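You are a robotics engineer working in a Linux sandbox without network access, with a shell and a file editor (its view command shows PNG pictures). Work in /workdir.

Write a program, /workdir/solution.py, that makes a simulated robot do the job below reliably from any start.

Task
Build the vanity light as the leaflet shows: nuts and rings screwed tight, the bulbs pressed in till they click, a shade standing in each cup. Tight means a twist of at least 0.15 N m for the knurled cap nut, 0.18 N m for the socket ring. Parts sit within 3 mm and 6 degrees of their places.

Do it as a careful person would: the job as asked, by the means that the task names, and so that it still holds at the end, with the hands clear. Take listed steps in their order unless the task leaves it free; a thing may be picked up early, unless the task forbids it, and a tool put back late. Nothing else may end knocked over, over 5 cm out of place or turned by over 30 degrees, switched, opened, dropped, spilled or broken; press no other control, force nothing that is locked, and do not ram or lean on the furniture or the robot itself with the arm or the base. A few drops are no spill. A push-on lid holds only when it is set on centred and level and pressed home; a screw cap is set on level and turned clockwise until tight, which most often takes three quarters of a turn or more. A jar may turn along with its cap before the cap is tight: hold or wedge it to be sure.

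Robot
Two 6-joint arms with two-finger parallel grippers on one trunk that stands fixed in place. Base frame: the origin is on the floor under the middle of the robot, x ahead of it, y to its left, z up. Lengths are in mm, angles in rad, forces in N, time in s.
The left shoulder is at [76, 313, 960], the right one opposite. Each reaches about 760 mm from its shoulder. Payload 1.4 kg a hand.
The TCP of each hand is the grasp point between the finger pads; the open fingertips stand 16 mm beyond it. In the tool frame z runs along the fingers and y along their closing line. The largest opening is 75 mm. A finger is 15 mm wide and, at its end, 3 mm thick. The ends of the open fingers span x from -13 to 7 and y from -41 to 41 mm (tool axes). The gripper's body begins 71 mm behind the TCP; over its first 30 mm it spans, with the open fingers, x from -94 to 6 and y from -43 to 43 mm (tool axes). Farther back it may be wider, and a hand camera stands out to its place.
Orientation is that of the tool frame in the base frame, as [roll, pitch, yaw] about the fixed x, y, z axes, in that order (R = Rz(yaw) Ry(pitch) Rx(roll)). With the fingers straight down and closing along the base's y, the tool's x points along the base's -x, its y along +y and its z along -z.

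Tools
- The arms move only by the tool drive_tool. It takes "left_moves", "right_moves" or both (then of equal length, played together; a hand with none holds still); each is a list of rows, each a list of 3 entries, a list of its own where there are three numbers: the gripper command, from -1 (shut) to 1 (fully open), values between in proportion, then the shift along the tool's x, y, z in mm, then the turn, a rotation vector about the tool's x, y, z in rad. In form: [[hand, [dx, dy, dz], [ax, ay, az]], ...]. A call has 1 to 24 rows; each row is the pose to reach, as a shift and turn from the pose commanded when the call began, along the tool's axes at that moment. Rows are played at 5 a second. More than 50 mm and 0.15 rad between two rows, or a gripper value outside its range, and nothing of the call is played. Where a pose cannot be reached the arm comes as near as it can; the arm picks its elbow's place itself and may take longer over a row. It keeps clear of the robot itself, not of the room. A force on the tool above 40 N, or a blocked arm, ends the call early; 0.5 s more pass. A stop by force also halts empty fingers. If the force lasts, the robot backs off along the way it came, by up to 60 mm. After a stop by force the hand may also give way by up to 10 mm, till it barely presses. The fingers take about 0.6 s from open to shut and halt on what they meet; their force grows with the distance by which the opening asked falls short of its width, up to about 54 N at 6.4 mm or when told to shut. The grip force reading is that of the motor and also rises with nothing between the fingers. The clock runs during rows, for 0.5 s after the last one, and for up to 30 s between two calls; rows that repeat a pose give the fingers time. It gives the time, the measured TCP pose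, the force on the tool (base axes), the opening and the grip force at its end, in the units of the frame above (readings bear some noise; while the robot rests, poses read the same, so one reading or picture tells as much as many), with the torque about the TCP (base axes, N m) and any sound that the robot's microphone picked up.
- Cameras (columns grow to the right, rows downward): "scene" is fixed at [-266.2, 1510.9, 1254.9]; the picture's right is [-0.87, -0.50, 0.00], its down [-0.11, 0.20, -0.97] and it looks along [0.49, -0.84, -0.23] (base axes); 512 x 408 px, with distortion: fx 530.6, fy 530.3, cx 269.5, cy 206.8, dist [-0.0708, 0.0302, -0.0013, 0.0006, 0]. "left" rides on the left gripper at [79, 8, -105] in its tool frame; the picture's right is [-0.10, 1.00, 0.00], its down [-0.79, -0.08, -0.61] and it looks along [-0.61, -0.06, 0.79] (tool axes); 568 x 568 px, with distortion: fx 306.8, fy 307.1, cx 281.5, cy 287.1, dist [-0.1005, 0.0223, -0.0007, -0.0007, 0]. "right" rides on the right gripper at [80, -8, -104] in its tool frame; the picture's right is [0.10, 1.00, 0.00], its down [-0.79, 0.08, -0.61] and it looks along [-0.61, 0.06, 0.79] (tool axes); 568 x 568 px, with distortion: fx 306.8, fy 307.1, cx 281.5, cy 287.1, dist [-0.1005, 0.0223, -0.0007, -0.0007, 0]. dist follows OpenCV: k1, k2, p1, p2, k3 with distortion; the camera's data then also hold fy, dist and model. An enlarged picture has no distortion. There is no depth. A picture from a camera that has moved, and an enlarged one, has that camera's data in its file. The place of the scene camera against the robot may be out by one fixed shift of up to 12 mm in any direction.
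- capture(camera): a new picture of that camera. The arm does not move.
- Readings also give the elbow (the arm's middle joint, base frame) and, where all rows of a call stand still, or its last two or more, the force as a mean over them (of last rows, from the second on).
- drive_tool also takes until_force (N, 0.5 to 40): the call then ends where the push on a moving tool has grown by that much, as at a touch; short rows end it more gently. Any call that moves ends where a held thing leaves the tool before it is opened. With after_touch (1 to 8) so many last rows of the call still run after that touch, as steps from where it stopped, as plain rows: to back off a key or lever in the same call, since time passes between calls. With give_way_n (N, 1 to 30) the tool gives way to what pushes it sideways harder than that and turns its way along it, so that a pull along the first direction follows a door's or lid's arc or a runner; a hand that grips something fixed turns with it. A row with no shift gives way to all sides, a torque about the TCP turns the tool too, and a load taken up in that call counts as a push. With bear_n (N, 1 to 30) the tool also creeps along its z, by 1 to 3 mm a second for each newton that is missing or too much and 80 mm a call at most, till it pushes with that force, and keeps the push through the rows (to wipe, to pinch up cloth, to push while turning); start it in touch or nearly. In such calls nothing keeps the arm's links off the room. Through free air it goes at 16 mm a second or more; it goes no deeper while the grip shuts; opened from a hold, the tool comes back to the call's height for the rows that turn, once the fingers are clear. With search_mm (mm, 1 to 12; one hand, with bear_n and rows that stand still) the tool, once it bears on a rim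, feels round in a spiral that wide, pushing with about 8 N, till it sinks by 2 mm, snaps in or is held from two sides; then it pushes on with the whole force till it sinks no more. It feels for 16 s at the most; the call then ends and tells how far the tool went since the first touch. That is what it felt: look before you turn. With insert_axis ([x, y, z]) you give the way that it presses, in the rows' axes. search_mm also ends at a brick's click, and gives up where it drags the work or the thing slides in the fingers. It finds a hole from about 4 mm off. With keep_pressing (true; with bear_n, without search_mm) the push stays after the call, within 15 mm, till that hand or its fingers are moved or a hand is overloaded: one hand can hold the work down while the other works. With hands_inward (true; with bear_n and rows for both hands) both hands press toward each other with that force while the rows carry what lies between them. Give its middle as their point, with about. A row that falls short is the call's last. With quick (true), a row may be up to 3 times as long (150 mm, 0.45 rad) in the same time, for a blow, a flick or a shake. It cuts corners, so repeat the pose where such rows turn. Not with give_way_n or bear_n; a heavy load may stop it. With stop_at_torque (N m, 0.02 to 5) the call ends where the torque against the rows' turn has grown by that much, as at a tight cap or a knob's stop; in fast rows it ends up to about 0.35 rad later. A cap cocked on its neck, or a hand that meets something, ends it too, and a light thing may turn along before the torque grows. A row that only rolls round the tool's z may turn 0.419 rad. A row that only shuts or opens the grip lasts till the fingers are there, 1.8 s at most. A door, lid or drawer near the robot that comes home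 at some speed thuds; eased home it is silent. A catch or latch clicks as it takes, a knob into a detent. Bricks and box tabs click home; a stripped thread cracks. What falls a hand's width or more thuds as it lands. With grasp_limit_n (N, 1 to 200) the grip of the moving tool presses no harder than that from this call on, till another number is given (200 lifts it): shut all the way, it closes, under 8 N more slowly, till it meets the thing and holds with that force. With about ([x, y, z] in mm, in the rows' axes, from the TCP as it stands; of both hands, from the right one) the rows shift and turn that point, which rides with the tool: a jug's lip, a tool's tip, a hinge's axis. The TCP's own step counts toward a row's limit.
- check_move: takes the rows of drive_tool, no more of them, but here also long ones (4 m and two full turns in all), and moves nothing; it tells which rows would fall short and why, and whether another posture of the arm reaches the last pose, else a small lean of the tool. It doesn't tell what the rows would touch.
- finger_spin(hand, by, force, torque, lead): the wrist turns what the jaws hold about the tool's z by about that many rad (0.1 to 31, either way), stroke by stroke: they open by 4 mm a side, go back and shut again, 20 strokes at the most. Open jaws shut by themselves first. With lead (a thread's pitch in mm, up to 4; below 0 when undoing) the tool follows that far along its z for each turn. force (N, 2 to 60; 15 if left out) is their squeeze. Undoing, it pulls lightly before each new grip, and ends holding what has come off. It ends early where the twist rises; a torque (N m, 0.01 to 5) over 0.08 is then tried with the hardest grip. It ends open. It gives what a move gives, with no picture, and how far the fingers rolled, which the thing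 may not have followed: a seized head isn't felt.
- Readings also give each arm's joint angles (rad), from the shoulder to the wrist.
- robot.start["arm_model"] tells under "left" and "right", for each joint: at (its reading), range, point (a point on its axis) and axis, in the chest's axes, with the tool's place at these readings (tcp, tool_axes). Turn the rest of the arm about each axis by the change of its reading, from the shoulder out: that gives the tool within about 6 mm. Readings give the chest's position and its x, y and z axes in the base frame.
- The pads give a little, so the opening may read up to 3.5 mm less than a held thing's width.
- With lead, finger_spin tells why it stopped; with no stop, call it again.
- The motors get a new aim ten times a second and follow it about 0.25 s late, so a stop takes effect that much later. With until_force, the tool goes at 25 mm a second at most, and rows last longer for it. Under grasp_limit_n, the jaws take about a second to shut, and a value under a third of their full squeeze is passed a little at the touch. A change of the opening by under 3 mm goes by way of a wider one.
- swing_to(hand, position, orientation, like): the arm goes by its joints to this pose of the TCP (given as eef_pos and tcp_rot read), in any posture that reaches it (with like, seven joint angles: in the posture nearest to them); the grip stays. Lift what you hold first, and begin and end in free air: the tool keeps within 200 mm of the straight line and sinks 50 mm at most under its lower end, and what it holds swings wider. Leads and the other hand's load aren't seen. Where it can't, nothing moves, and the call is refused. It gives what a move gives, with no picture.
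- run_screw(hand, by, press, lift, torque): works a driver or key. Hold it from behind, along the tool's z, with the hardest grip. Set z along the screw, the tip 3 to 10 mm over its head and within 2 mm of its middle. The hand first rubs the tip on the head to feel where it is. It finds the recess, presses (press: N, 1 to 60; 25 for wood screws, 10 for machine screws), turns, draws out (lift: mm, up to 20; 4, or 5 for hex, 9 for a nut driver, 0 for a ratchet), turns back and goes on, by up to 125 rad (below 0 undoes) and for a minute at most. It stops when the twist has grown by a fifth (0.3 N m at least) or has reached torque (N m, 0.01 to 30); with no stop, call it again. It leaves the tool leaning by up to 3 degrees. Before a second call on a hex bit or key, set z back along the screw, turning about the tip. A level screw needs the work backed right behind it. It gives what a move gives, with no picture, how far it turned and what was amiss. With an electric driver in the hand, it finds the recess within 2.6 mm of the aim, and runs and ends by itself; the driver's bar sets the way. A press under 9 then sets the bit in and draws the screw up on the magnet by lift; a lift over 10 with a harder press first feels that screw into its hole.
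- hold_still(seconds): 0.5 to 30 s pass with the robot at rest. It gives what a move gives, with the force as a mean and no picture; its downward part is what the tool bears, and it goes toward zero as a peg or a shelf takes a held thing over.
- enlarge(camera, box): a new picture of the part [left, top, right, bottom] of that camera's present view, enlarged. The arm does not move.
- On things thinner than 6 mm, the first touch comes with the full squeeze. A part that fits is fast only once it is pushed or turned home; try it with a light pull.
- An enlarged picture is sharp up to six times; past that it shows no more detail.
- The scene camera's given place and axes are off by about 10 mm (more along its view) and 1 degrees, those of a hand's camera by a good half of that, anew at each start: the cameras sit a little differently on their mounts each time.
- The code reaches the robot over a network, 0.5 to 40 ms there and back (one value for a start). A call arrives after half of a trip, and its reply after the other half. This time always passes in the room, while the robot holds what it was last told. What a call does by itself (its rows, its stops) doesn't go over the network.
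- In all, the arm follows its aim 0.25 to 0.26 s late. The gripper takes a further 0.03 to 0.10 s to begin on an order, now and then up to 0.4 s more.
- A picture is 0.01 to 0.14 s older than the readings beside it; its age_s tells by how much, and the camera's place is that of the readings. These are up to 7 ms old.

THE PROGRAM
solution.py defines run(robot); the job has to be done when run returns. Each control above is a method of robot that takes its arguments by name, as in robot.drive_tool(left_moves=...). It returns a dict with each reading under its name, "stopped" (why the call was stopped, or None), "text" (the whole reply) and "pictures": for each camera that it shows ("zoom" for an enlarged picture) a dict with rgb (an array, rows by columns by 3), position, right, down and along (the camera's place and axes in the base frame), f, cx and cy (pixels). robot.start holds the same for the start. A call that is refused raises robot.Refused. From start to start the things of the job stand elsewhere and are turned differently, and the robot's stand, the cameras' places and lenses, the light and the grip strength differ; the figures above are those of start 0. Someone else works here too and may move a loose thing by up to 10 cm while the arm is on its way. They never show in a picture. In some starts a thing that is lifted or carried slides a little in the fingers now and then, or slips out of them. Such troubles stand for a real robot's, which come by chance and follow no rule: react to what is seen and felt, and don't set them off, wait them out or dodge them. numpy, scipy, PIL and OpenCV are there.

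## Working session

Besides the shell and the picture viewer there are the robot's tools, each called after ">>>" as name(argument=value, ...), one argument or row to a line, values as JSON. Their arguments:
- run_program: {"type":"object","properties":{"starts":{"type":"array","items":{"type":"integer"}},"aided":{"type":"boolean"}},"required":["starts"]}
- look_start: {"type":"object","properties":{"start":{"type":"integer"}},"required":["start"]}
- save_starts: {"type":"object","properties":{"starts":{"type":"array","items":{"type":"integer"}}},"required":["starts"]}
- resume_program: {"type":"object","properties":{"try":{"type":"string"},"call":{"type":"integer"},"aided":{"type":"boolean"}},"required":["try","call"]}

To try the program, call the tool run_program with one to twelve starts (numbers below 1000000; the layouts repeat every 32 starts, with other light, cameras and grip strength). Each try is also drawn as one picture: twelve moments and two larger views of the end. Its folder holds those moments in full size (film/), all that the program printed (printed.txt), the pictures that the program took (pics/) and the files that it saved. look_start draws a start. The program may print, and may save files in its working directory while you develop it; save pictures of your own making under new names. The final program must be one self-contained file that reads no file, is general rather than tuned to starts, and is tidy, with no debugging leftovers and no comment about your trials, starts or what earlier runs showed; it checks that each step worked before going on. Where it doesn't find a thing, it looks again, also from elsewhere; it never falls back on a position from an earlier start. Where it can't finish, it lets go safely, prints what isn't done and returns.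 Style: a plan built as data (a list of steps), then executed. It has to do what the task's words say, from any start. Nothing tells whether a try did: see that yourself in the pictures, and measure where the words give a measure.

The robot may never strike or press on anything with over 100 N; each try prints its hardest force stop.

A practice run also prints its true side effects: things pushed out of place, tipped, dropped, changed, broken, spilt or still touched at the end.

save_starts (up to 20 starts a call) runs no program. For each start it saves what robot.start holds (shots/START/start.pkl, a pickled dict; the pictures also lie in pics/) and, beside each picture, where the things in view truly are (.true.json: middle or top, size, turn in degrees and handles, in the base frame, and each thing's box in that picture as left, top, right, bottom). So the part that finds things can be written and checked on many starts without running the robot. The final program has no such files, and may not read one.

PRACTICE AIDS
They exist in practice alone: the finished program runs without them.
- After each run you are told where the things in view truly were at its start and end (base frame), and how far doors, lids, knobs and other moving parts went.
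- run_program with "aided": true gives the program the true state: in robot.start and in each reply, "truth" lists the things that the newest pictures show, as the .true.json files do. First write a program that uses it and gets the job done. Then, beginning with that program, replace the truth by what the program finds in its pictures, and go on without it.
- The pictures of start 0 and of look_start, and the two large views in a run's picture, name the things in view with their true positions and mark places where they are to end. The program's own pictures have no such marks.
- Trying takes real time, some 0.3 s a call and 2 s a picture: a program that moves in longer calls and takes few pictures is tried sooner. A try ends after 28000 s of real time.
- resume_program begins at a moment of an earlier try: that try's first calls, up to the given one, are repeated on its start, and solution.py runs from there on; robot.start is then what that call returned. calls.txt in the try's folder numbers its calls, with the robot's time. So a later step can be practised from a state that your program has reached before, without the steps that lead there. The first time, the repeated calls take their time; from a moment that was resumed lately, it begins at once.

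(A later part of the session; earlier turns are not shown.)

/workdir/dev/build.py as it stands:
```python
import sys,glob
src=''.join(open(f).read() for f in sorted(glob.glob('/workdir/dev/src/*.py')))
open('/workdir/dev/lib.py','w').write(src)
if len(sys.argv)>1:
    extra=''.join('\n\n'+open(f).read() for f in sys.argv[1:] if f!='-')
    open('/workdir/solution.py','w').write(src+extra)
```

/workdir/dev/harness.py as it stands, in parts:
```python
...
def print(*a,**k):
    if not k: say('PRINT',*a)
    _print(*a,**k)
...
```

```bash
cd /workdir/dev; cat src/i_skills.py src/j_plan.py
```

```text
# --------------------------------------------------------------------------
# The worker: looking round, fetching parts and fitting them
# --------------------------------------------------------------------------

# Places to look at, ahead of and beside the base's middle, with the heading, slant and distance of the look.
LOOKS = np.array([(-60, 0, -0.5, 0.7, 450), (-40, 30, -1.3, 0.5, 380), (-50, 60, 0.1, 0.45, 330),
                  (-20, -20, -0.8, 0.85, 300), (-170, 40, 0.45, 0.25, 330), (-150, 230, 0, 0.25, 340),
                  (70, 260, 0, 0.65, 370), (-70, 260, -1.3, 0.5, 360), (-10, 200, -0.7, 0.45, 330)])
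LOOK_SPREAD = np.array([40, 40, 0.35, 0.12, 30])
# The fixtures: where to expect each from the base's middle, its turn, and how far off that may be.
FIXTURES = [('table', (-280, 0, 0), 0, on_table(8, 0.01)),
            ('left leaflet', (55, 195, 0), 0, np.array([12, 12, 0.1, 0.002, 0.04, 0.005])),
            ('right leaflet', (55, -195, 0), 0, np.array([12, 12, 0.1, 0.002, 0.04, 0.005])),
            ('rack', (-90, 0, 0), -np.pi / 2, on_table(10, 0.03))]
GRIP_PLAY = np.array([1.0, 0.1, 1.0, 0.005, 0.03, 0.005])  # how a part can move between the pads
TIGHT_TWIST = 0.32  # N m, about twice what the leaflet asks for
SCREWING_SQUEEZE = {'nut': 4.0, 'ring': 3.0}  # mm; the pads slip before a thread can strip
BACK_SWING, MOST_TURNS = 10.0, 15


class Worker:
    def __init__(self, robot, needed):
        """`needed` lists the kind and the place of each part of the lamp."""
        self.scene = Scene(robot)
        self.planner = Planner(self.scene)
        self.scene.base = self.scene.add('base', pose((560, -40, TABLE_HEIGHT), about(UP, -np.pi / 2)), on_table(55, 0.03))
        self.needed, self.mounted, self.fixtures = needed, {}, []

    def beside_base(self, place, yaw=0.0):
        return self.scene.base.pose() @ pose(rotation=about(UP, np.pi / 2)) @ pose(place, about(UP, yaw))

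    def offset(self, part, place):
        """Where a part is from a pose on the base."""
        return (inverse(self.scene.base.pose() @ place) @ part.pose())[:3, 3]

    def report(self, *what):
        pass

    # Getting about

    def park(self, arm):
        parked = arm.solve(pose((300, 450 * arm.sign, 1020), tool_axes(0, 0.2)))
        if np.abs(arm.joints - parked).max() > 0.1:
            path = self.planner.way(arm, parked)
            if path is None:
                raise Trouble(f'the {arm.side} arm has no clear way out')
            arm.go(path)

    def travel(self, arm, joints):
        self.park(arm.partner)
        path = self.planner.way(arm, joints)
        if path is None:
            raise Trouble(f'the {arm.side} arm has no clear way')
        arm.go(path)

    # Looking

    def look_at(self, arm, ahead, aside, heading, slant, distance):
        """A picture of a place near the base, which also calibrates the arm; None if that fails."""
        target = self.beside_base((ahead, aside * arm.sign, 0))[:3, 3]
        joints = self.planner.viewpoint(arm, target, heading * arm.sign, slant, distance, TABLE_HEIGHT + 160)
        if joints is None or self.planner.way(arm, joints) is None:
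            return None
        arm.grip = FULL_OPENING
        self.travel(arm, joints)
        view = arm.picture()
        self.scene.see_fingers(view)
        tries, enough = (2, GOOD_FIT) if arm.calibrated else (30, SURE_FIT)
        arm.calibrated |= self.scene.observe(view, [self.scene.base], 10000, tries, enough).get(self.scene.base, 0) > enough
        return view if arm.calibrated else None

    def find_base(self, looks):
        for arm in self.scene.arms:
            self.park(arm.partner)
            if any(self.look_at(arm, *look) for look in looks):
                self.fixtures = [self.scene.add(kind, self.beside_base(place, yaw), on_table(1), self.scene.base)
                                 for kind, place, yaw, _ in FIXTURES]
                self.scene.table = self.fixtures[0]
                return
        raise Trouble('the base is not in sight')

    def take_stock(self):
        """Brings the scene up to date; while parts are missing, looks again from other places."""
        for stray in (0, 1, 1.5):
            looks = LOOKS + stray * LOOK_SPREAD * self.scene.random.normal(size=LOOKS.shape)
            if not self.fixtures:
                self.find_base(looks)
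            survey = Survey(self.scene)
            for arm in self.scene.arms:
                self.park(arm.partner)
                for view in filter(None, (self.look_at(arm, *look) for look in looks)):
                    survey.keep(view)
            if not self.find_parts(survey):
                return

    def find_parts(self, survey):
        """Keeps the loose parts that the survey confirms and seeks the others; returns the kinds not found."""
        for part in self.scene.loose():
            if not survey.refit(part, part.pose(), resting_spread(part.kind, part.pose(), 2), 0.8 * sure_find(part.kind)):
                self.scene.things.remove(part)
        known = Counter(thing.kind for thing in self.scene.things)
        missing = list((Counter(kind for kind, _ in self.needed) - known).elements())
        self.fit_fixtures(survey)
        if 'bar' in missing:
            survey.accept(survey.find_bar(self.beside_base((-220, 0, 0), -np.pi / 2)), missing)
        survey.find_parts(missing)
        self.fit_fixtures(survey)
        self.report('missing', missing)
        return missing

    def fit_fixtures(self, survey):
        for thing, (_, place, yaw, spread) in zip(self.fixtures, FIXTURES):
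            survey.refit(thing, self.beside_base(place, yaw), spread, 0.3)

    def check_around(self, arm, point):
        """Makes sure that the loose parts near a point still stand where they stood."""
        fits = self.scene.observe(arm.picture(), [self.scene.base] + self.scene.loose(), tries=3)
        for part, quality in fits.items():
            if part is not self.scene.base and quality < GOOD_FIT and length(part.middle() - point) < 200:
                self.measure(arm, part, [part], resting_spread(part.kind, part.pose(), 1.5), 0.25)

    def measure(self, arm, part, things, spread, enough=GOOD_FIT, axes=None):
        """Fits a part and some other things in a close view, more widely if the first try fails."""
        view = arm.picture() if part.kind == 'bar' else arm.close_up(part.middle(), max(100, 2.6 * part.radius))
        for widening, tries in ((1, 1), (3, 8)):
            part.loosen(widening * np.asarray(spread), axes)
            if self.scene.observe(view, things, tries=tries).get(part, 0) > enough:
                return
            things = [part]
        raise Trouble(f'the {part.kind} is not where it should be')

    def inspect(self, arm, play):
        """Measures the carried part against the base."""
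        self.measure(arm, arm.held, [self.scene.base, arm.held], play * GRIP_PLAY, 0.3, arm.pose() @ pose(PINCH))

    # Taking and leaving

    def settle(self, arm, tool):
        """Takes the pinch the last few millimetres down, without touching what is below."""
        wanted = tool @ pose(PINCH)
        for _ in range(3):
            lowered = arm.trimmed(pose(PINCH), wanted, [9, 9, 0.1, 9, 9, 9], SHOULDER)
            miss = difference(wanted, arm.pose(lowered) @ pose(PINCH))[:3]
            if abs(miss @ tool[:3, 1]) < 2 and abs(miss @ np.cross(tool[:3, 1], UP)) < 1.5:
                break
            arm.steady(arm.trimmed(pose(PINCH), wanted, [0.3, 0.3, 0.1, 0.01, 0.01, 0.02], SHOULDER + SMOOTH_JOINTS))
        arm.sink((arm.pose() @ pose(PINCH) - wanted)[2, 3])

    def pick(self, arm, part, grasp):
        handling = HANDLING[part.kind]
        hover = arm.solve(raised(part.pose() @ grasp, HOVER))
        arm.grip = opening_for(part.kind)
        self.travel(arm, self.planner.drawn_back(arm, hover, TABLE_HEIGHT + 150, 0)[0])
        self.check_around(arm, part.middle())
        self.travel(arm, hover)
        self.measure(arm, part, [part], resting_spread(part.kind, part.pose(), 1))
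        arm.glide(arm.before_sinking(part.pose() @ grasp, 6))
        self.measure(arm, part, [part], resting_spread(part.kind, part.pose(), 0.5), 0.3)
        self.settle(arm, part.pose() @ grasp)
        self.report('grasp', difference(part.pose() @ grasp @ pose(PINCH), arm.pose() @ pose(PINCH)))
        arm.set_grip(0, handling.squeeze)
        if abs(arm.opening - handling.width + 1) > 4:
            raise Trouble(f'the fingers missed the {part.kind}')
        self.take_over(arm, part)
        arm.glide(raised(arm.pose(), HOVER), 14)

    @staticmethod
    def take_over(arm, part):
        """Notes that a part now rides on the hand, centred between the pads."""
        pinch = arm.pose() @ pose(PINCH)
        gripped = carry(inverse(part.pose()), pinch[:3, 3]) * ([1, 0, 1] if part.kind == 'bar' else UP)
        off_centre = carry(inverse(pinch) @ part.pose(), gripped)[1]
        part.put(shifted(part.pose(), -off_centre * pinch[:3, 1]), [1, 0.3, 1, 0.02, 0.04, 0.03], arm, pinch)
        arm.held = part

    def let_go(self, arm, where, rise):
        """Opens the hand from a part that comes to rest at this pose, and draws it up."""
        part, arm.held = arm.held, None
        part.put(where, on_table(1, 0.02), self.scene.base)
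        arm.release(opening_for(part.kind))
        arm.glide(raised(arm.pose(), rise), 14)

    def set_down(self, arm, placing=None):
        """Stands the carried part on a free spot, if possible on one from which it can go to its place."""
        part, options = arm.held, []
        for spot, _, onward in self.planner.stopovers(part, 0 * GRASPS[part.kind][0][..., 0, 0] if placing is None else placing):
            cost, spin = self.planner.best_spin(arm, spot)
            options.append((cost + min(onward, 9 * DETOUR), spot @ spin))
        cost, spot = min(options, key=lambda option: option[0], default=(np.inf, None))
        if not np.isfinite(cost):
            raise Trouble(f'there is no room to set the {part.kind} down')
        self.travel(arm, arm.solve(shifted(spot, 25 * UP) @ inverse(part.anchor)))
        self.scene.observe(arm.picture(), [self.scene.base] + [other for other in self.scene.loose() if other is not part])
        self.inspect(arm, 2)
        arm.glide(arm.before_sinking(spot @ inverse(part.anchor), 6))
        self.settle(arm, shifted(spot, -UP) @ inverse(part.anchor))
        self.let_go(arm, shifted(spot, (part.pose() - spot)[:3, 3] * [1, 1, 0]), HOVER)

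    def fetch(self, kind, x):
        """Takes a part in such a way that it can go to its place; returns the arm and the part's turn there."""
        places = [x] + [other for key, other in self.needed if key == kind and other != x and (kind, other) not in self.mounted]
        for _ in range(3):
            part, (cost, arm, grasp) = self.planner.choose(kind, places)
            self.report('choice', arm.side, cost, np.degrees(np.arctan2(-grasp[2, 0], -grasp[2, 2])), grasp[:3, 3])
            self.pick(arm, part, grasp)
            self.inspect(arm, 2)
            cost, spin = self.planner.best_spin(arm, *self.planner.placement(kind, x))
            if cost < DETOUR:
                return arm, spin
            self.set_down(arm, self.planner.grasp_costs(kind, *self.planner.placement(kind, x)))
        raise Trouble(f'no grasp suits the {kind}')

    # Fitting

    def over(self, arm, place, height):
        """The tool pose that holds the carried part this high over a pose on the base."""
        return shifted(self.scene.base.pose() @ place, height * UP) @ inverse(arm.held.anchor)

    def aimed(self, arm, place):
        """Joints near the present ones that put the carried part at a pose on the base."""
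        turns = {'bar': [0.004, 0.02, 0.001], 'bulb': [0.02, 0.02, 0.01]}.get(arm.held.kind, [0.02, 0.02, 0.05])
        return arm.trimmed(arm.held.anchor, self.scene.base.pose() @ place, [0.1] * 3 + turns, SHOULDER + SMOOTH_JOINTS)

    def upright(self, arm, place):
        """Joints that hold the carried part upright at the level of a pose on the base, over where it now is."""
        return arm.solve(self.over(arm, place @ pose(self.offset(arm.held, place) * [1, 1, 0]), 0))

    def enter(self, arm, mouth):
        """Slants the carried part so that its low edge drops in, drags it till it catches, and rights it."""
        part, fit = arm.held, FITS[arm.held.kind]
        facing = (inverse(self.scene.base.pose()) @ arm.pose() @ arm.camera.anchor)[:3, 2] * [1, 1, 0]
        facing = unit({'bar': LEFT, 'bulb': np.sign(facing)}.get(part.kind, facing))
        way = facing * np.sign(fit.short)
        for short, aside in ((1, 0), (1.4, 0), (1.2, 1), (1.2, -1)):
            start = mouth[:3, 3] - short * fit.short * facing + aside * np.cross(facing, UP)
            start = pose(start, about(np.cross(facing, UP), fit.slant) @ mouth[:3, :3])
            arm.glide(arm.before_sinking(self.over(arm, start, 0), 8), 8)
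            self.inspect(arm, 0.7)
            arm.drag(self.aimed(arm, shifted(start, -UP)), self.scene.base.pose()[:3, :3] @ way, short * abs(fit.short) + 11)
            self.report('dragged', short, difference(part.pose(), self.scene.base.pose() @ mouth), arm.reply[arm.side + '_contact_force'])
            arm.wriggle(self.upright(arm, shifted(mouth, -5 * UP)), 1.5)
            self.report('righted', difference(part.pose(), self.scene.base.pose() @ mouth))
            self.inspect(arm, 0.7)
            self.report('entered', difference(part.pose(), self.scene.base.pose() @ mouth), arm.camera.pose()[:3, 2])
            if self.offset(part, mouth)[2] < -2.7:
                return
            arm.glide(raised(arm.pose(), 8), 6)
        raise Trouble(f'the {part.kind} did not go on')

    def lower(self, arm, place):
        """Works the carried part down as far as the fingers can follow."""
        heights = np.arange(0, 9, 2.0)
        tools = np.array([self.over(arm, place, height) for height in heights])
        lowest = heights[np.argmax(self.scene.clearance(arm, arm.solve(tools), opening_for(arm.held.kind)) > 2)]
        before = np.inf
        for _ in range(12):
            height = self.offset(arm.held, place)[2]
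            self.report('lowered', lowest, self.offset(arm.held, place))
            if height < lowest + 3.5:
                return
            if height > before - 4:
                arm.glide(self.over(arm, place, height + 6), 6)
            arm.wriggle(arm.solve(self.over(arm, place, max(height - 15, lowest - 1))))
            before = height
        raise Trouble(f'the {arm.held.kind} is stuck on its way down')

    def press_home(self, arm, place):
        """Pushes the carried part in, ever harder, till it clicks."""
        for force in range(4, 33, 3):
            if arm.clicked:
                return
            arm.wriggle(self.upright(arm, place), force)
            self.report('home', force, self.offset(arm.held, place), arm.reply[arm.side + '_contact_force'])
        if not arm.clicked:
            raise Trouble(f'the {arm.held.kind} did not click')

    def check_seat(self, arm, part, place):
        self.measure(arm, part, [self.scene.base, part], [0.5, 0.5, 1.5, 0.01, 0.01, 0.005], 0.3)
        offset = self.offset(part, place)
        self.report('seat', offset, part)
        if length(offset[:2]) > 3 or abs(offset[2]) > 2.5:
            raise Trouble(f'the {part.kind} does not sit in its place')

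    def put_on(self, kind, x):
        fit = FITS[kind]
        arm, spin = self.fetch(kind, x)
        part = arm.held
        clear, mouth, rest = (pose((x, 0, height)) @ spin for height in fit[:3])
        self.travel(arm, arm.solve(self.over(arm, clear, 18)))
        if kind != 'bar':
            self.scene.observe(arm.picture(), [self.scene.base])
        self.inspect(arm, 2)
        if fit.clear > fit.mouth:
            arm.glide(self.over(arm, mouth, 22))
        arm.clicked = False
        self.enter(arm, mouth)
        if kind == 'bulb':
            self.press_home(arm, rest)
        else:
            self.lower(arm, rest)
        self.let_go(arm, self.scene.base.pose() @ rest, fit.clear + 12 - fit.rest)
        self.check_seat(arm, part, rest)
        part.fitted, self.mounted[kind, x] = True, part

    def screw_tight(self, kind, x):
        part, width = self.mounted[kind, x], HANDLING[kind].width
        arm, tools = self.planner.stroke(kind, x)
        arm.grip = width + 10
        self.travel(arm, arm.solve(raised(self.scene.base.pose() @ tools[0], HOVER)))
        self.measure(arm, part, [self.scene.base, part], [0.2, 0.2, 3, 0, 0, 0], 0.3)
        self.report('start', self.offset(part, pose((x, 0, 0))), part)
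        tools = self.scene.base.pose() @ tools
        arm.glide(raised(tools[0], BACK_SWING))
        arm.follow(spaced(arm.solve(raised(tools, BACK_SWING)), 44))
        idle, lift, stroke = arm.twist(), 0.0, STROKE_STEP * (len(tools) - 1)
        self.report('stroke', arm.side, stroke, idle, arm.pose()[2, :3])
        for turned in np.arange(0, MOST_TURNS * 2 * np.pi, stroke):
            lift = np.clip(lift + 0.7 * self.swing_back(arm, tools, lift, width), -6, 6)
            twist = arm.turn_shut(arm.solve(tools), width - SCREWING_SQUEEZE[kind]) - idle
            self.report('turned', turned + stroke, twist, arm.opening, arm.reply[arm.side + '_finger_force'], lift, ((arm.pose() - tools[-1]) @ pose(PINCH))[:3, 3])
            if twist > 0.13:
                self.swing_back(arm, tools, lift, width)
                if self.tighten(arm, arm.solve(tools), idle):
                    break
        else:
            raise Trouble(f'the {kind} turns without getting tight')
        arm.release(width + 10)
        self.swing_back(arm, tools, BACK_SWING, width)
        arm.glide(raised(arm.pose(), HOVER - BACK_SWING), 14)
        part.put(self.scene.base.pose() @ pose((x, 0, FITS[kind].seat)), [0.3, 0.3, 1, 0, 0, 0], self.scene.base)
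        self.check_seat(arm, part, pose((x, 0, FITS[kind].seat)))

    def swing_back(self, arm, tools, lift, width):
        """Takes the open hand in an arc back to the start of a stroke; returns how much too low it ends."""
        arc = arm.solve(raised(tools, BACK_SWING))
        way_back = spaced([arm.joints, *arc[:np.argmin(length(arc - arm.joints)) + 1][::-1]], 46)
        descent = np.linspace(arc[0], arm.solve(raised(tools[0], lift)), 4)
        arm.release(width + 10, [*way_back, *descent[1:], descent[-1]])
        self.report('back', ((arm.pose() - tools[0]) @ pose(PINCH))[:3, 3])
        return ((tools[0] - arm.pose()) @ pose(PINCH))[2, 3]

    def tighten(self, arm, path, idle):
        """One stroke in small steps with the hardest grip; says if the twist got high enough."""
        try:
            arm.set_grip(0, 200)
            for joints in spaced(path, 10):
                arm.follow([joints])
                self.report('tighten', arm.twist() - idle)
                if arm.twist() - idle > TIGHT_TWIST:
                    return True
        except Slip:
            pass
        return False

    # Getting out of trouble

    def withdraw(self, arm):
        """Frees a hand: what it still holds is set down on the table, and the arm is parked."""
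        part = arm.held
        if part and arm.opening < HANDLING[part.kind].width - 5:
            arm.held = None
            part.put(part.pose(), on_table(1), self.scene.base)
        if not arm.held:
            arm.set_grip(arm.opening + 14)
        height = TABLE_HEIGHT + 150 + (part.radius if arm.held else 0)
        if arm.pose()[2, 3] < height:
            arm.go([self.planner.drawn_back(arm, arm.joints, z, 0)[0] for z in np.linspace(arm.pose()[2, 3], height, 6)], 14)
        if arm.held:
            self.set_down(arm)
        self.park(arm)

    def carry_out(self, step):
        """Does one step; after trouble it frees the hands, looks round and tries again."""
        for attempt in range(ATTEMPTS):
            try:
                if attempt:
                    for arm in sorted(self.scene.arms, key=lambda arm: abs(arm.pose()[1, 3])):
                        self.withdraw(arm)
                if attempt or not self.fixtures:
                    self.take_stock()
                step.action(self, step.kind, step.place)
                return True
            except Trouble as trouble:
                print(f'{describe(step)}: {trouble}')
        return False


# --------------------------------------------------------------------------
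# The job, in the leaflet's order. A place is measured along the base from its middle.
# --------------------------------------------------------------------------

Step = namedtuple('Step', 'action kind place')

LAMPS = (0.0, -110.0, 110.0)
ATTEMPTS = 5
PLAN = [
    Step(Worker.put_on, 'bar', 0.0),
    *(Step(action, 'nut', x) for x in STUDS for action in (Worker.put_on, Worker.screw_tight)),
    *(Step(Worker.put_on, 'sleeve', x) for x in LAMPS),
    *(Step(Worker.put_on, 'cup', x) for x in LAMPS),
    *(Step(action, 'ring', x) for x in LAMPS for action in (Worker.put_on, Worker.screw_tight)),
    *(Step(Worker.put_on, 'bulb', x) for x in LAMPS),
    *(Step(Worker.put_on, 'shade', x) for x in LAMPS),
]


def describe(step):
    return f'{step.action.__name__.replace("_", " ")} the {step.kind} at {step.place:+.0f} mm'


def run(robot):
    worker = Worker(robot, list(dict.fromkeys((step.kind, step.place) for step in PLAN)))
    steps = list(PLAN)
    while steps and worker.carry_out(steps[0]):
        steps.pop(0)
    for arm in worker.scene.arms:
        worker.withdraw(arm)
    print('Not done: ' + '; '.join(map(describe, steps)) if steps else 'The lamp is built.')
```

```bash
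cd /workdir/dev; cat harness.py x1.py lg; cat src/f_scene.py
```

```text
# ---------------- development harness ----------------
import pickle,io,os,time,traceback,json
np.set_printoptions(precision=2,suppress=True,linewidth=200,sign=' ')
DEV=dict(calls=0,t=0,pics=0,robot=None,overlays=True)
def say(*a):
    with open('log.txt','a') as f: print('%4d %6.1f'%(DEV['calls'],DEV['t']),*[('%.2f'%x if isinstance(x,float) else '' if isinstance(x,Thing) else x) for x in a],file=f)
def tw(v): return np.r_[v[:3],np.degrees(v[3:])]
class Proxy:
    def __init__(s,r): s.start=r.start;s.Refused=r.Refused
    def __reduce__(s): return (get_proxy,())
    def __getattr__(s,name):
        def call(**k):
            try: r=getattr(DEV['robot'],name)(**k)
            except s.Refused as e: say('REFUSED',name,str(e)[:300]);raise
            finally: DEV['calls']+=1
            DEV['t']=r.get('t',DEV['t']);DEV['last']=r
            if r.get('truth'): DEV['truth']=r['truth']
            extra=[l for l in r.get('text','').split('\n') if l and not l.startswith(('t:','left_','right_','chest','left joints','right joints')) and name not in('capture','enlarge')]
            if extra or r.get('stopped'): say('  TEXT',name,r.get('stopped'),' | '.join(extra)[:400])
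            return r
        return call
def get_proxy(): return DEV['proxy']
def overlay(s,view,things,cam=None):
    cam=view.arm.camera.pose();hands=s.hands(cam);im=view.rgb.copy()
    for t in things:
        o=view.outline(t.shape,inverse(cam)@t.pose(),s.blockers(cam,t.middle(),t.radius,t)+hands)
        for p in o.pixels: cv2.circle(im,tuple(np.int32(p*16)),16,(0,255,0) if t.kind!='base' else (0,120,255),-1,cv2.LINE_AA,4)
    return im
def wrap(cls,name,after=None,before=None):
    if not hasattr(cls,name): return
    f=getattr(cls,name);static=isinstance(cls.__dict__.get(name),staticmethod)
    def g(*a,**k):
        m=before(*a,**k) if before else None
        try: r=f(*a,**k)
        except Trouble as e:
            if not getattr(e,'told',0): say('TROUBLE in',name,e);e.told=1
            raise
        if after: after(r,m,*a,**k)
        return r
    setattr(cls,name,staticmethod(g) if static else g)
def _obs(r,m,s,view,things,*a,**k):
    say('  see',view.arm.side[0],'wide' if view.distortion.any() else 'zoom',' '.join('%s%.2f'%(t.kind[:3],q) for t,q in r.items()))
    if DEV['overlays']:
        os.makedirs('ov',exist_ok=True);cv2.imwrite('ov/%04d.jpg'%DEV['calls'],overlay(s,view,things)[...,::-1],[1,88])
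wrap(Scene,'observe',_obs)
def _fol(r,m,arm,path,*a,**k):
    T=arm.pose();W=arm.pose(np.array(path[-1]))
    say('  mv',arm.side[0],len(path),'at',T[:3,3].round(0),'asked',((path[-1]-m)*1e3).round(0),'err',((arm.joints-path[-1])*1e3).round(0),(T-W)[:3,3].round(1),'lag',((arm.aim-arm.joints)*1e3).round(0),'F',arm.reply[arm.side+'_contact_force'],'w',arm.opening)
wrap(Arm,"follow",_fol,lambda arm,*a,**k:arm.joints.copy())
wrap(Arm,'set_grip',lambda r,m,arm,*a,**k:say('  grip',arm.side[0],a,arm.opening,arm.reply[arm.side+'_finger_force']))
def brief(x):
    if isinstance(x,Arm): return x.side
    if isinstance(x,Thing): return '%s(%d,%d,%d)'%(x.kind,*x.pose()[:3,3])
    if isinstance(x,(int,float,str)): return str(x)[:12]
    if hasattr(x,'kind'): return x.kind
    return ''
for _n in ('take_stock','find_base','pick','set_down','enter','lower','let_go','withdraw','tighten','check_around','fetch','check_seat','press_home'):
    wrap(Worker,_n,None,lambda *a,_n=_n,**k:say(_n,' '.join(brief(x) for x in a[1:])))
wrap(Worker,'take_stock',lambda r,m,w:say('scene',[brief(t) for t in w.scene.things]))
_print=print
def print(*a,**k):
    if not k: say('PRINT',*a)
    _print(*a,**k)
def truly(w,part=None):
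    part=part or next((a.held for a in w.scene.arms if a.held),None)
    ts=[t for t in DEV.get('truth',[]) if part and t['name'].endswith(part.kind)]
    if not ts: return ''
    b=w.scene.base.pose()[:3,3];tb=np.array([np.round((b[0]-40)/50)*50+40,np.round((b[1]-20)/50)*50+20,740])
    t=min(ts,key=lambda t:length(np.subtract(t['centre'],part.middle())))
    return 'TRUE %s foot %d tilt %d yaw %d BEL %s'%((t['centre']-tb)[:2],t['foot_top_z'][0]-740,t['tilt'],t['yaw'],(part.middle()-b).round(1)[:2])+' %.1f'%(part.pose()[2,3]-b[2])
Worker.report=lambda s,*a:say('  >>',*[tw(x) if isinstance(x,np.ndarray) and x.shape==(6,) else x for x in a],truly(s) if a[0] in('entered','lowered','home') else truly(s,a[-1]) if isinstance(a[-1],Thing) else '')
Arm.report=lambda s,*a:say('    >',*a)
class Loader(pickle.Unpickler):
    def find_class(s,module,name):
        if module=='DEVMAIN': return globals()[name]
        return super().find_class(module,name)
import sys,types
_m=sys.modules['DEVMAIN']=types.ModuleType('DEVMAIN')
for _k,_v in list(globals().items()):
    if (isinstance(_v,type) and _v.__module__==Worker.__module__) or _k=='get_proxy': _v.__module__='DEVMAIN';setattr(_m,_k,_v)
class Saver(pickle.Pickler):
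    def persistent_id(s,o): return next((k for k,v in SHAPES.items() if v is o),None) if isinstance(o,Shape) else None
Loader.persistent_load=lambda s,k:SHAPES[k]
def checkpoint(w,tag,**extra):
    os.makedirs('cp',exist_ok=True);Saver(open('cp/%d.pkl'%DEV['calls'],'wb')).dump((DEV['calls'],w,extra));say('CHECKPOINT',tag,'cpu %.0f'%time.process_time())
def begin(robot,resume=None):
    DEV['robot']=robot;DEV['proxy']=Proxy(robot)
    if resume:
        DEV['calls'],w,extra=Loader(open(resume,'rb')).load();return w,extra
    return Worker(DEV['proxy'],list(dict.fromkeys((s.kind,s.place) for s in PLAN))),{}
def guarded(f):
    def run(robot):
        try: f(robot)
        except Exception: say(traceback.format_exc());_print(traceback.format_exc()[-300:])
    return run
def steps(w,todo):
    for i in todo:
        say('STEP',i,describe(PLAN[i]));checkpoint(w,'step %d'%i,step=i)
        if not w.carry_out(PLAN[i]): return False
    checkpoint(w,'end');return True
ATTEMPTS=3
def probe(w):
    import re
    rng=np.random.default_rng(0);arm=w.scene.arms[0];out=[]
    for k in range(60):
        T=[]
        while len(T)<6:
            t=pose((rng.uniform(150,330),rng.uniform(-150,480),rng.uniform(750,950)),tool_axes(rng.uniform(-2.2,2.2),rng.uniform(-.6,1.1)))
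            q=joints_for(inverse(arm.given_mount)@t)
            if joint_room(q)>.05: T.append(q)
        for q in T[:6]:
            try: r=DEV['robot'].check_move(left_moves=arm.rows(np.array([q]),[75]))
            except Exception as e: r=dict(text='REF '+str(e))
            out.append((q,r['text']))
    pickle.dump(out,open('probe.pkl','wb'))
@guarded
def run(robot):
    start=int(os.getcwd().split('start')[-1])
    w,_=begin(robot)
    if start==1: probe(w)
    w.take_stock()
    steps(w,[0,1,3,5,8,11,12,17,20])
#!/bin/bash
# usage: lg run start from to [grep -v pattern]
awk -v a=${3:-0} -v b=${4:-99999} '($1+0>=a && $1+0<=b && $1 ~ /^[0-9]+$/) || /Error|Trouble/' /workdir/runs/$(printf %03d $1)_start$2/log.txt | grep -v "None [a-z]* joints allow a turn[^|]*$" | grep -Ev "${5:-XXXX}" | sed 's/\[ */[/g; s/  */ /g; s/\. / /g; s/\.\]/]/g; s/, / /g' | cut -c1-${W:-260}


# --------------------------------------------------------------------------
# The scene: all things and both arms, what a picture says of them, and what is in the way
# --------------------------------------------------------------------------

GOOD_FIT, SURE_FIT = 0.4, 0.56
FAR_ENOUGH, ELBOW_ROOM = 30.0, 15.0
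TOUCHABLE = {'table': 3.0, 'base': 1.0, 'bar': 3.0, 'rack': 1.0, 'cup': 1.0}  # a near miss of these is less grave
ROBOT_BODY = Hull(corners_of((-200, -500, 0), (135, 500, 895)))


class Scene:
    def __init__(self, robot):
        self.belief = Belief()
        self.arms = [Arm(robot, side, self.belief) for side in ('left', 'right')]
        self.arms[1].partner, self.arms[0].partner = self.arms
        self.fingers = {arm: Thing(self.belief, 'fingers', arm.pose(), (0.5, 0.2, 0.5, 0.002, 0.004, 0.002), arm)
                        for arm in self.arms}
        self.things = []
        self.base = self.table = None
        self.random = np.random.default_rng(0)

    def add(self, kind, where, spread, parent=None):
        self.things.append(Thing(self.belief, kind, where, spread, parent))
        return self.things[-1]

    def loose(self):
        return [thing for thing in self.things if thing.kind in HANDLING and not thing.fitted]

    def hands(self, camera):
        return [(hand_shape(arm.opening), inverse(arm.pose()) @ camera) for arm in self.arms]

    def blockers(self, camera, middle, radius, leave_out=None):
        """The things that may hide a ball from a camera, each with the camera's pose in its axes."""
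        eye, sight = camera[:3, 3], middle - camera[:3, 3]
        found = []
        for thing in self.things:
            centre = thing.middle()
            share = np.clip((centre - eye) @ sight / (sight @ sight), 0, 1)
            near = length(eye + share * sight - centre) < thing.radius + radius
            if near and thing is not leave_out and thing.kind != 'table':
                found.append((thing.shape, inverse(thing.pose()) @ camera))
        return found

    def sight(self, view, thing, blockers, budget, tries):
        """The best fit of a thing; until one is sure, further tries start from other likely poses."""
        expected, sensitivity = self.belief.relation(view.arm.camera, thing)
        covariance = sensitivity @ self.belief.covariance @ sensitivity.T
        fits = [track(view, thing.shape, expected, covariance, blockers, budget)]
        for twist in self.random.multivariate_normal(np.zeros(6), covariance, tries - 1):
            if fits[-1] and fits[-1].quality > SURE_FIT:
                break
            fits.append(track(view, thing.shape, expected @ twisted(twist), covariance / 5, blockers, budget))
        return max(filter(None, fits), key=lambda fit: fit.quality, default=None)

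    def see_fingers(self, view):
        """Learns where a camera sits on its hand from the open fingers in its picture."""
        sighting = self.sight(view, self.fingers[view.arm], [], 10000, 5)
        if sighting and sighting.quality > SURE_FIT:
            self.belief.learn(view.arm.camera, self.fingers[view.arm], sighting)

    def observe(self, view, things, budget=5000, tries=1, enough=GOOD_FIT):
        """Learns from one picture; returns how well each thing fitted that should show in it."""
        fits = {}
        for thing in things:
            camera = view.arm.camera.pose()
            blockers = self.hands(camera) + self.blockers(camera, thing.middle(), thing.radius, thing)
            sighting = self.sight(view, thing, blockers, budget, tries)
            if sighting:
                fits[thing] = sighting.quality
                if sighting.quality > enough:
                    self.belief.learn(view.arm.camera, thing, sighting)
        return fits

    def room_at(self, points):
        """How far points are from all that stands on the table."""
        gaps = [np.minimum(thing.shape.distance(carry(inverse(thing.pose()), points.reshape(-1, 3))),
                           length((points.reshape(-1, 3) - thing.middle())[:, :2]) - FOOT_RADIUS.get(thing.kind, 0))
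                for thing in self.things if thing.kind != 'table']
        return np.min(gaps, 0).reshape(points.shape[:-1])

    def clearance(self, arm, joints, opening, load=None, company=True):
        """The least gap between an arm and all else, for each set of joints.

        `load` holds points of a carried part in tool axes; `company` says if the other arm counts.
        """
        things = [thing for thing in self.things if thing is not arm.held]
        middles, reaches = np.array([thing.middle() for thing in things]), [thing.radius for thing in things]
        other_centres, other_radii = arm.partner.bulk(arm.partner.joints)
        result = []
        for some in np.array_split(joints, len(joints) // 150 + 1):
            centres, radii = arm.balls(some, opening, load)
            points, radii = centres.reshape(-1, 3), np.tile(radii, len(some))
            gaps = np.minimum(ROBOT_BODY.distance(points) - radii, FAR_ENOUGH)
            if company:
                gaps = np.minimum(gaps, (cdist(points, other_centres) - other_radii).min(1) - radii - ELBOW_ROOM)
            for thing, near in zip(things, cdist(middles, points) - radii < np.add(reaches, FAR_ENOUGH)[:, None]):
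                if near.any():
                    gap = thing.shape.distance(carry(inverse(thing.pose()), points[near])) - radii[near]
                    gaps[near] = np.minimum(gaps[near], gap + TOUCHABLE.get(thing.kind, 0))
            result.append(gaps.reshape(centres.shape[:2]).min(1))
        return np.concatenate(result)
```

```bash
cd /workdir/dev; python3 build.py harness.py x1.py; python3 -c "import ast;ast.parse(open('/workdir/solution.py').read());print('ok')"; cat src/g_survey.py src/d_belief.py
```

```text
ok


# --------------------------------------------------------------------------
# Finding things whose place is unknown, in many views at once
# --------------------------------------------------------------------------

Snapshot = namedtuple('Snapshot', 'view from_base hands')
Find = namedtuple('Find', 'quality kind where')

TILE, CELL = 48.0, 3.0
GOLDEN_CORE = {'nut': 8 * UP, 'bulb': 35 * UP}


def grid(*ranges):
    return [values.ravel() for values in np.meshgrid(*ranges, indexing='ij')]


def tipped(kind, tilt):
    """A part tilted from upright, with its middle over the origin and its lowest point level with it."""
    where = pose(rotation=about(LEFT, tilt)) @ pose(-BOUNDS[kind][0])
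    return shifted(where, -carry(where, SHAPES[kind].skin())[:, 2].min() * UP)


def fallen_poses(kind):
    """The ways in which a part can lie when it does not stand upright."""
    tilts = {'bulb': (1.57, 1.15), 'nut': (1.57, 2.3), 'cup': ()}.get(kind, (1.57,))
    yaws = np.arange(0, 2 * np.pi if kind in ('bulb', 'nut') else np.pi, np.pi / 8)
    poses = [pose(rotation=about(UP, yaw)) @ tipped(kind, tilt) for tilt in tilts for yaw in yaws]
    return poses + [tipped(kind, np.pi)] * (kind == 'cup')


def goldenness(views, points):
    """From 0 for wood to 1 for brass or yellow: how the points look on average."""
    return np.mean([np.clip((view.yellow(carry(inverse(camera), points)) - view.wood) / 0.7, 0, 1)
                    for view, camera, _ in views], 0)


class Survey:
    """Pictures from several places, each with its camera's pose relative to the base."""

    def __init__(self, scene):
        self.scene, self.snapshots = scene, []

    def keep(self, view):
        camera = view.arm.camera.pose()
        view.fields.clear()
        table = carry(inverse(camera) @ self.scene.base.pose(), np.c_[tuple(grid(range(-320, 321, 20), range(-270, 0, 20), [0]))])
        view.wood = np.median(view.yellow(table[view.contains(table)])) if view.contains(table).any() else 0.35
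        self.snapshots.append(Snapshot(view, inverse(self.scene.base.pose()) @ camera, self.scene.hands(camera)))

    def views_of(self, points, radius, count):
        """The nearest views that show most of the points, with their cameras and blockers."""
        middle, found = points.mean(0), []
        cameras = self.scene.base.pose() @ np.array([snapshot.from_base for snapshot in self.snapshots])
        for i in np.argsort(length(cameras[:, :3, 3] - middle)):
            view, _, hands = self.snapshots[i]
            seen = carry(inverse(cameras[i]), points)
            shown = view.contains(seen, 10)
            if shown.mean() > 0.6 and len(found) < count:
                blockers = hands + self.scene.blockers(cameras[i], middle, radius)
                for shape, from_camera in blockers:
                    shown &= ~shape.hides(carry(from_camera, seen), from_camera[:3, 3])
                if shown.mean() > 0.6:
                    found.append((view, cameras[i], blockers))
        return found

    def fit(self, kind, where, spread):
        """Refines a guessed pose over the views and rates it."""
        middle, radius = BOUNDS[kind]
        middle = carry(where, middle)
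        root = adjoint(inverse(where) @ pose(middle)) * spread
        covariance = root @ root.T
        views = self.views_of(middle + np.array([[0, 0, 15.0]]), radius, 7)
        for _ in range(2):
            ratings = []
            for view, camera, blockers in views:
                slack = np.diag([0.3, 0.3, 0.3, 0, 0, 0]) ** 2
                sighting = track(view, SHAPES[kind], inverse(camera) @ where, covariance + slack, blockers, 1500)
                if sighting:
                    ratings.append((sighting.quality, min(sighting.count, 60)))
                if sighting and sighting.quality > 0.3:
                    information = np.linalg.solve(np.eye(6) + sighting.information @ slack, sighting.information)
                    gain = np.linalg.solve(np.eye(6) + covariance @ information, covariance)
                    step = twist_of(inverse(where) @ camera @ sighting.pose)
                    where = where @ twisted(covariance @ np.linalg.solve(covariance + slack + 1e-10 * np.eye(6), step))
                    covariance = gain
            quality = sum(q * n for q, n in ratings) / (sum(n for _, n in ratings) + 20)
            if quality < 0.25:
                break
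        return Find(quality, kind, where)

    def tiles(self):
        """Patches of free table: the cells of each and the views that show it."""
        across = np.arange(0, TILE, CELL)
        patch = np.c_[tuple(grid(across, across, [0]))]
        found = []
        for corner in zip(*grid(np.arange(0, 560, TILE), np.arange(-360, 360, TILE), [0])):
            cells = carry(self.scene.table.pose(), patch + corner)
            cells = cells[self.scene.room_at(cells + 14 * UP) > 1.5]
            views = self.views_of(cells[::7] + 12 * UP, TILE, 6) if len(cells) else []
            if views:
                found.append((cells, views))
        return found

    @staticmethod
    def best_cell(kind, rest, cells, views):
        """The score and pose of the cell at which a part in this resting pose best explains the views."""
        if kind in GOLDEN_CORE:
            cells = cells[goldenness(views, cells + carry(rest, GOLDEN_CORE[kind])) > 0.45]
        if not len(cells):
            return 0, rest
        middle, scores = cells.mean(0), [np.zeros(len(cells))]
        for view, camera, _ in views:
            seen = inverse(camera) @ shifted(rest, middle)
            outline = view.outline(SHAPES[kind], seen, [])
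            if len(outline.points) >= FEWEST_EDGES:
                few = np.linspace(0, len(outline.points) - 1, 36).astype(int)
                points = carry(seen, outline.points[few]) + ((cells - middle) @ camera[:3, :3])[:, None]
                scores.append(view.agreement(view.project(points), outline.normals[few], 1.4).mean(1))
        score = np.sum(scores, 0) / (len(scores) - 0.5)
        return score.max(), shifted(rest, cells[score.argmax()])

    def search(self, kind, rests, tiles, spread, count):
        """Fits the most promising guesses for one kind of part."""
        guesses = [self.best_cell(kind, rest, cells, views) for cells, views in tiles for rest in rests]
        guesses.sort(key=lambda guess: -guess[0])
        chosen = []
        for score, where in guesses:
            new = all(length(twist_of(inverse(other) @ where) * [1, 1, 1, 30, 30, 0]) > 8 for other in chosen[:count])
            if len(chosen) < count and score > 0.12 and new:
                chosen.append(where)
        finds = [self.fit(kind, where, spread) for where in chosen]
        return [self.best_spin(find, spread) if kind == 'bulb' and find.quality > 0.3 else find for find in finds]

    def best_spin(self, find, spread):
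        """Tries a bulb in all turns about its own axis."""
        spread = np.maximum(spread / 2, np.r_[0, 0, 0, 0.2 * np.abs(find.where[:3, 2])])
        spins = pose(rotation=about(UP, np.arange(6) * np.pi / 6))
        return max((self.fit(find.kind, find.where @ spin, spread) for spin in spins), key=lambda fit: fit.quality)

    def accept(self, finds, missing):
        """Adds the best finds that do not overlap to the scene and takes them off the missing list."""
        for quality, kind, where in sorted(finds, key=lambda find: -find.quality):
            if kind in missing and quality > sure_find(kind) and self.scene.room_at(carry(where, BOUNDS[kind][0])) > 3:
                missing.remove(kind)
                self.scene.add(kind, where, resting_spread(kind, where, 1.2), self.scene.base)

    def refit(self, thing, where, spread, enough):
        """Fits a known thing anew from a guess; says if it was found."""
        self.scene.things.remove(thing)
        find = self.fit(thing.kind, where, spread)
        self.scene.things.append(thing)
        if find.quality > enough:
            thing.put(find.where, resting_spread(thing.kind, find.where, 1), self.scene.base)
        return find.quality > enough

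    def find_bar(self, expected):
        """Tries poses ever farther from the expected one."""
        along, across, yaws = grid(*[np.arange(-2, 3) * 55] * 2, np.arange(-2, 3) * 0.25)
        finds = []
        for i in np.argsort(np.hypot(along, across) + 300 * np.abs(yaws)):
            finds.append(self.fit('bar', expected @ pose((along[i], across[i], 0), about(UP, yaws[i])), on_table(20, 0.07)))
            if finds[-1].quality > SURE_FIT:
                break
        return finds

    def find_parts(self, missing):
        """Looks for upright parts, the large ones first as they hide others, then for fallen ones."""
        rounds = [({'shade', 'cup'}, False), ({'ring', 'sleeve'}, False), (FOOT_RADIUS, False), (FOOT_RADIUS, True)]
        for kinds, fallen in rounds:
            sought = sorted(set(missing) & set(kinds))
            tiles = self.tiles() if sought else []
            spread = np.repeat([2.5, 0.15], 3) if fallen else on_table(2)
            self.accept([find for kind in sought for find in self.search(
                kind, fallen_poses(kind) if fallen else [np.eye(4)], tiles, spread, missing.count(kind) + 6)], missing)


def sure_find(kind):
    return 0.37 if kind in GOLDEN_CORE else 0.45


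def resting_spread(kind, where, shift):
    if abs(where[2, 2]) > 0.98:
        return on_table(shift, 0.01 if kind in ('bar', 'rack') else 0.002)
    return np.array([shift, shift, 1, 0.04, 0.04, 0.06])


# --------------------------------------------------------------------------
# What is believed: a Kalman filter over the poses of things and the arms' errors
# --------------------------------------------------------------------------

class Belief:
    def __init__(self):
        self.covariance = np.zeros((0, 0))
        self.members = []

    def enrol(self, member, size):
        """Adds unknowns that belong to a member and returns their place."""
        known = len(self.covariance)
        self.covariance = np.pad(self.covariance, (0, size))
        self.members.append(member)
        return slice(known, known + size)

    def renew(self, block, covariance, keep=0.0):
        """Forgets what was known about a block, but for the part to keep."""
        self.covariance[block] *= keep
        self.covariance[:, block] *= keep
        self.covariance[block, block] += (1 - keep ** 2) * covariance

    def relation(self, camera, thing):
        """A thing's pose in a camera's axes, and how its twist depends on the unknowns."""
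        sensitivity = adjoint(inverse(thing.pose())) @ (thing.sensitivity() - camera.sensitivity())
        return inverse(camera.pose()) @ thing.pose(), sensitivity

    def learn(self, camera, thing, sighting):
        taken = np.zeros(len(self.covariance))
        for _ in range(3):
            expected, sensitivity = self.relation(camera, thing)
            shared = self.covariance @ sensitivity.T
            gain = shared @ np.linalg.inv(np.eye(6) + sighting.information @ sensitivity @ shared)
            surprise = twist_of(inverse(expected) @ sighting.pose) + sensitivity @ taken
            step = gain @ (sighting.information @ surprise + sighting.gradient) - taken
            for member in self.members:
                member.absorb(step[member.block])
            taken += step
        self.covariance -= gain @ sighting.information @ shared.T
        self.covariance = (self.covariance + self.covariance.T) / 2


class Frame:
    """An uncertain pose that stands in the room or rides on a parent."""

    def __init__(self, belief, where, spread, parent=None, axes=None):
        self.belief = belief
        self.block = belief.enrol(self, 6)
        self.put(where, spread, parent, axes)

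    def put(self, where, spread, parent=None, axes=None):
        """Sets the pose anew; the spread is that of a twist in `axes`, upright ones by default."""
        self.parent = parent
        self.anchor = inverse(parent.pose()) @ where if parent else where
        self.belief.renew(self.block, np.zeros((6, 6)))
        self.loosen(spread, axes)

    def loosen(self, spread, axes=None):
        where = self.pose()
        root = adjoint(inverse(where) @ (pose(where[:3, 3]) if axes is None else axes)) * spread
        self.belief.covariance[self.block, self.block] += root @ root.T

    def pose(self):
        return self.parent.pose() @ self.anchor if self.parent else self.anchor

    def sensitivity(self):
        """The twist in the room for a unit change of each unknown."""
        result = self.parent.sensitivity() if self.parent else np.zeros((6, len(self.belief.covariance)))
        result[:, self.block] += adjoint(self.pose())
        return result

    def absorb(self, step):
        self.anchor = self.anchor @ twisted(step)


def on_table(shift, yaw=0.002):
    """The spread of a thing that rests on a level surface."""
    return np.array([shift, shift, 0.1, 0.002, 0.002, yaw])


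class Thing(Frame):
    def __init__(self, belief, kind, where, spread, parent=None):
        super().__init__(belief, where, spread, parent)
        self.kind, self.shape = kind, SHAPES[kind]
        self.radius = BOUNDS[kind][1]
        self.fitted = False

    def middle(self):
        return carry(self.pose(), BOUNDS[self.kind][0])
```

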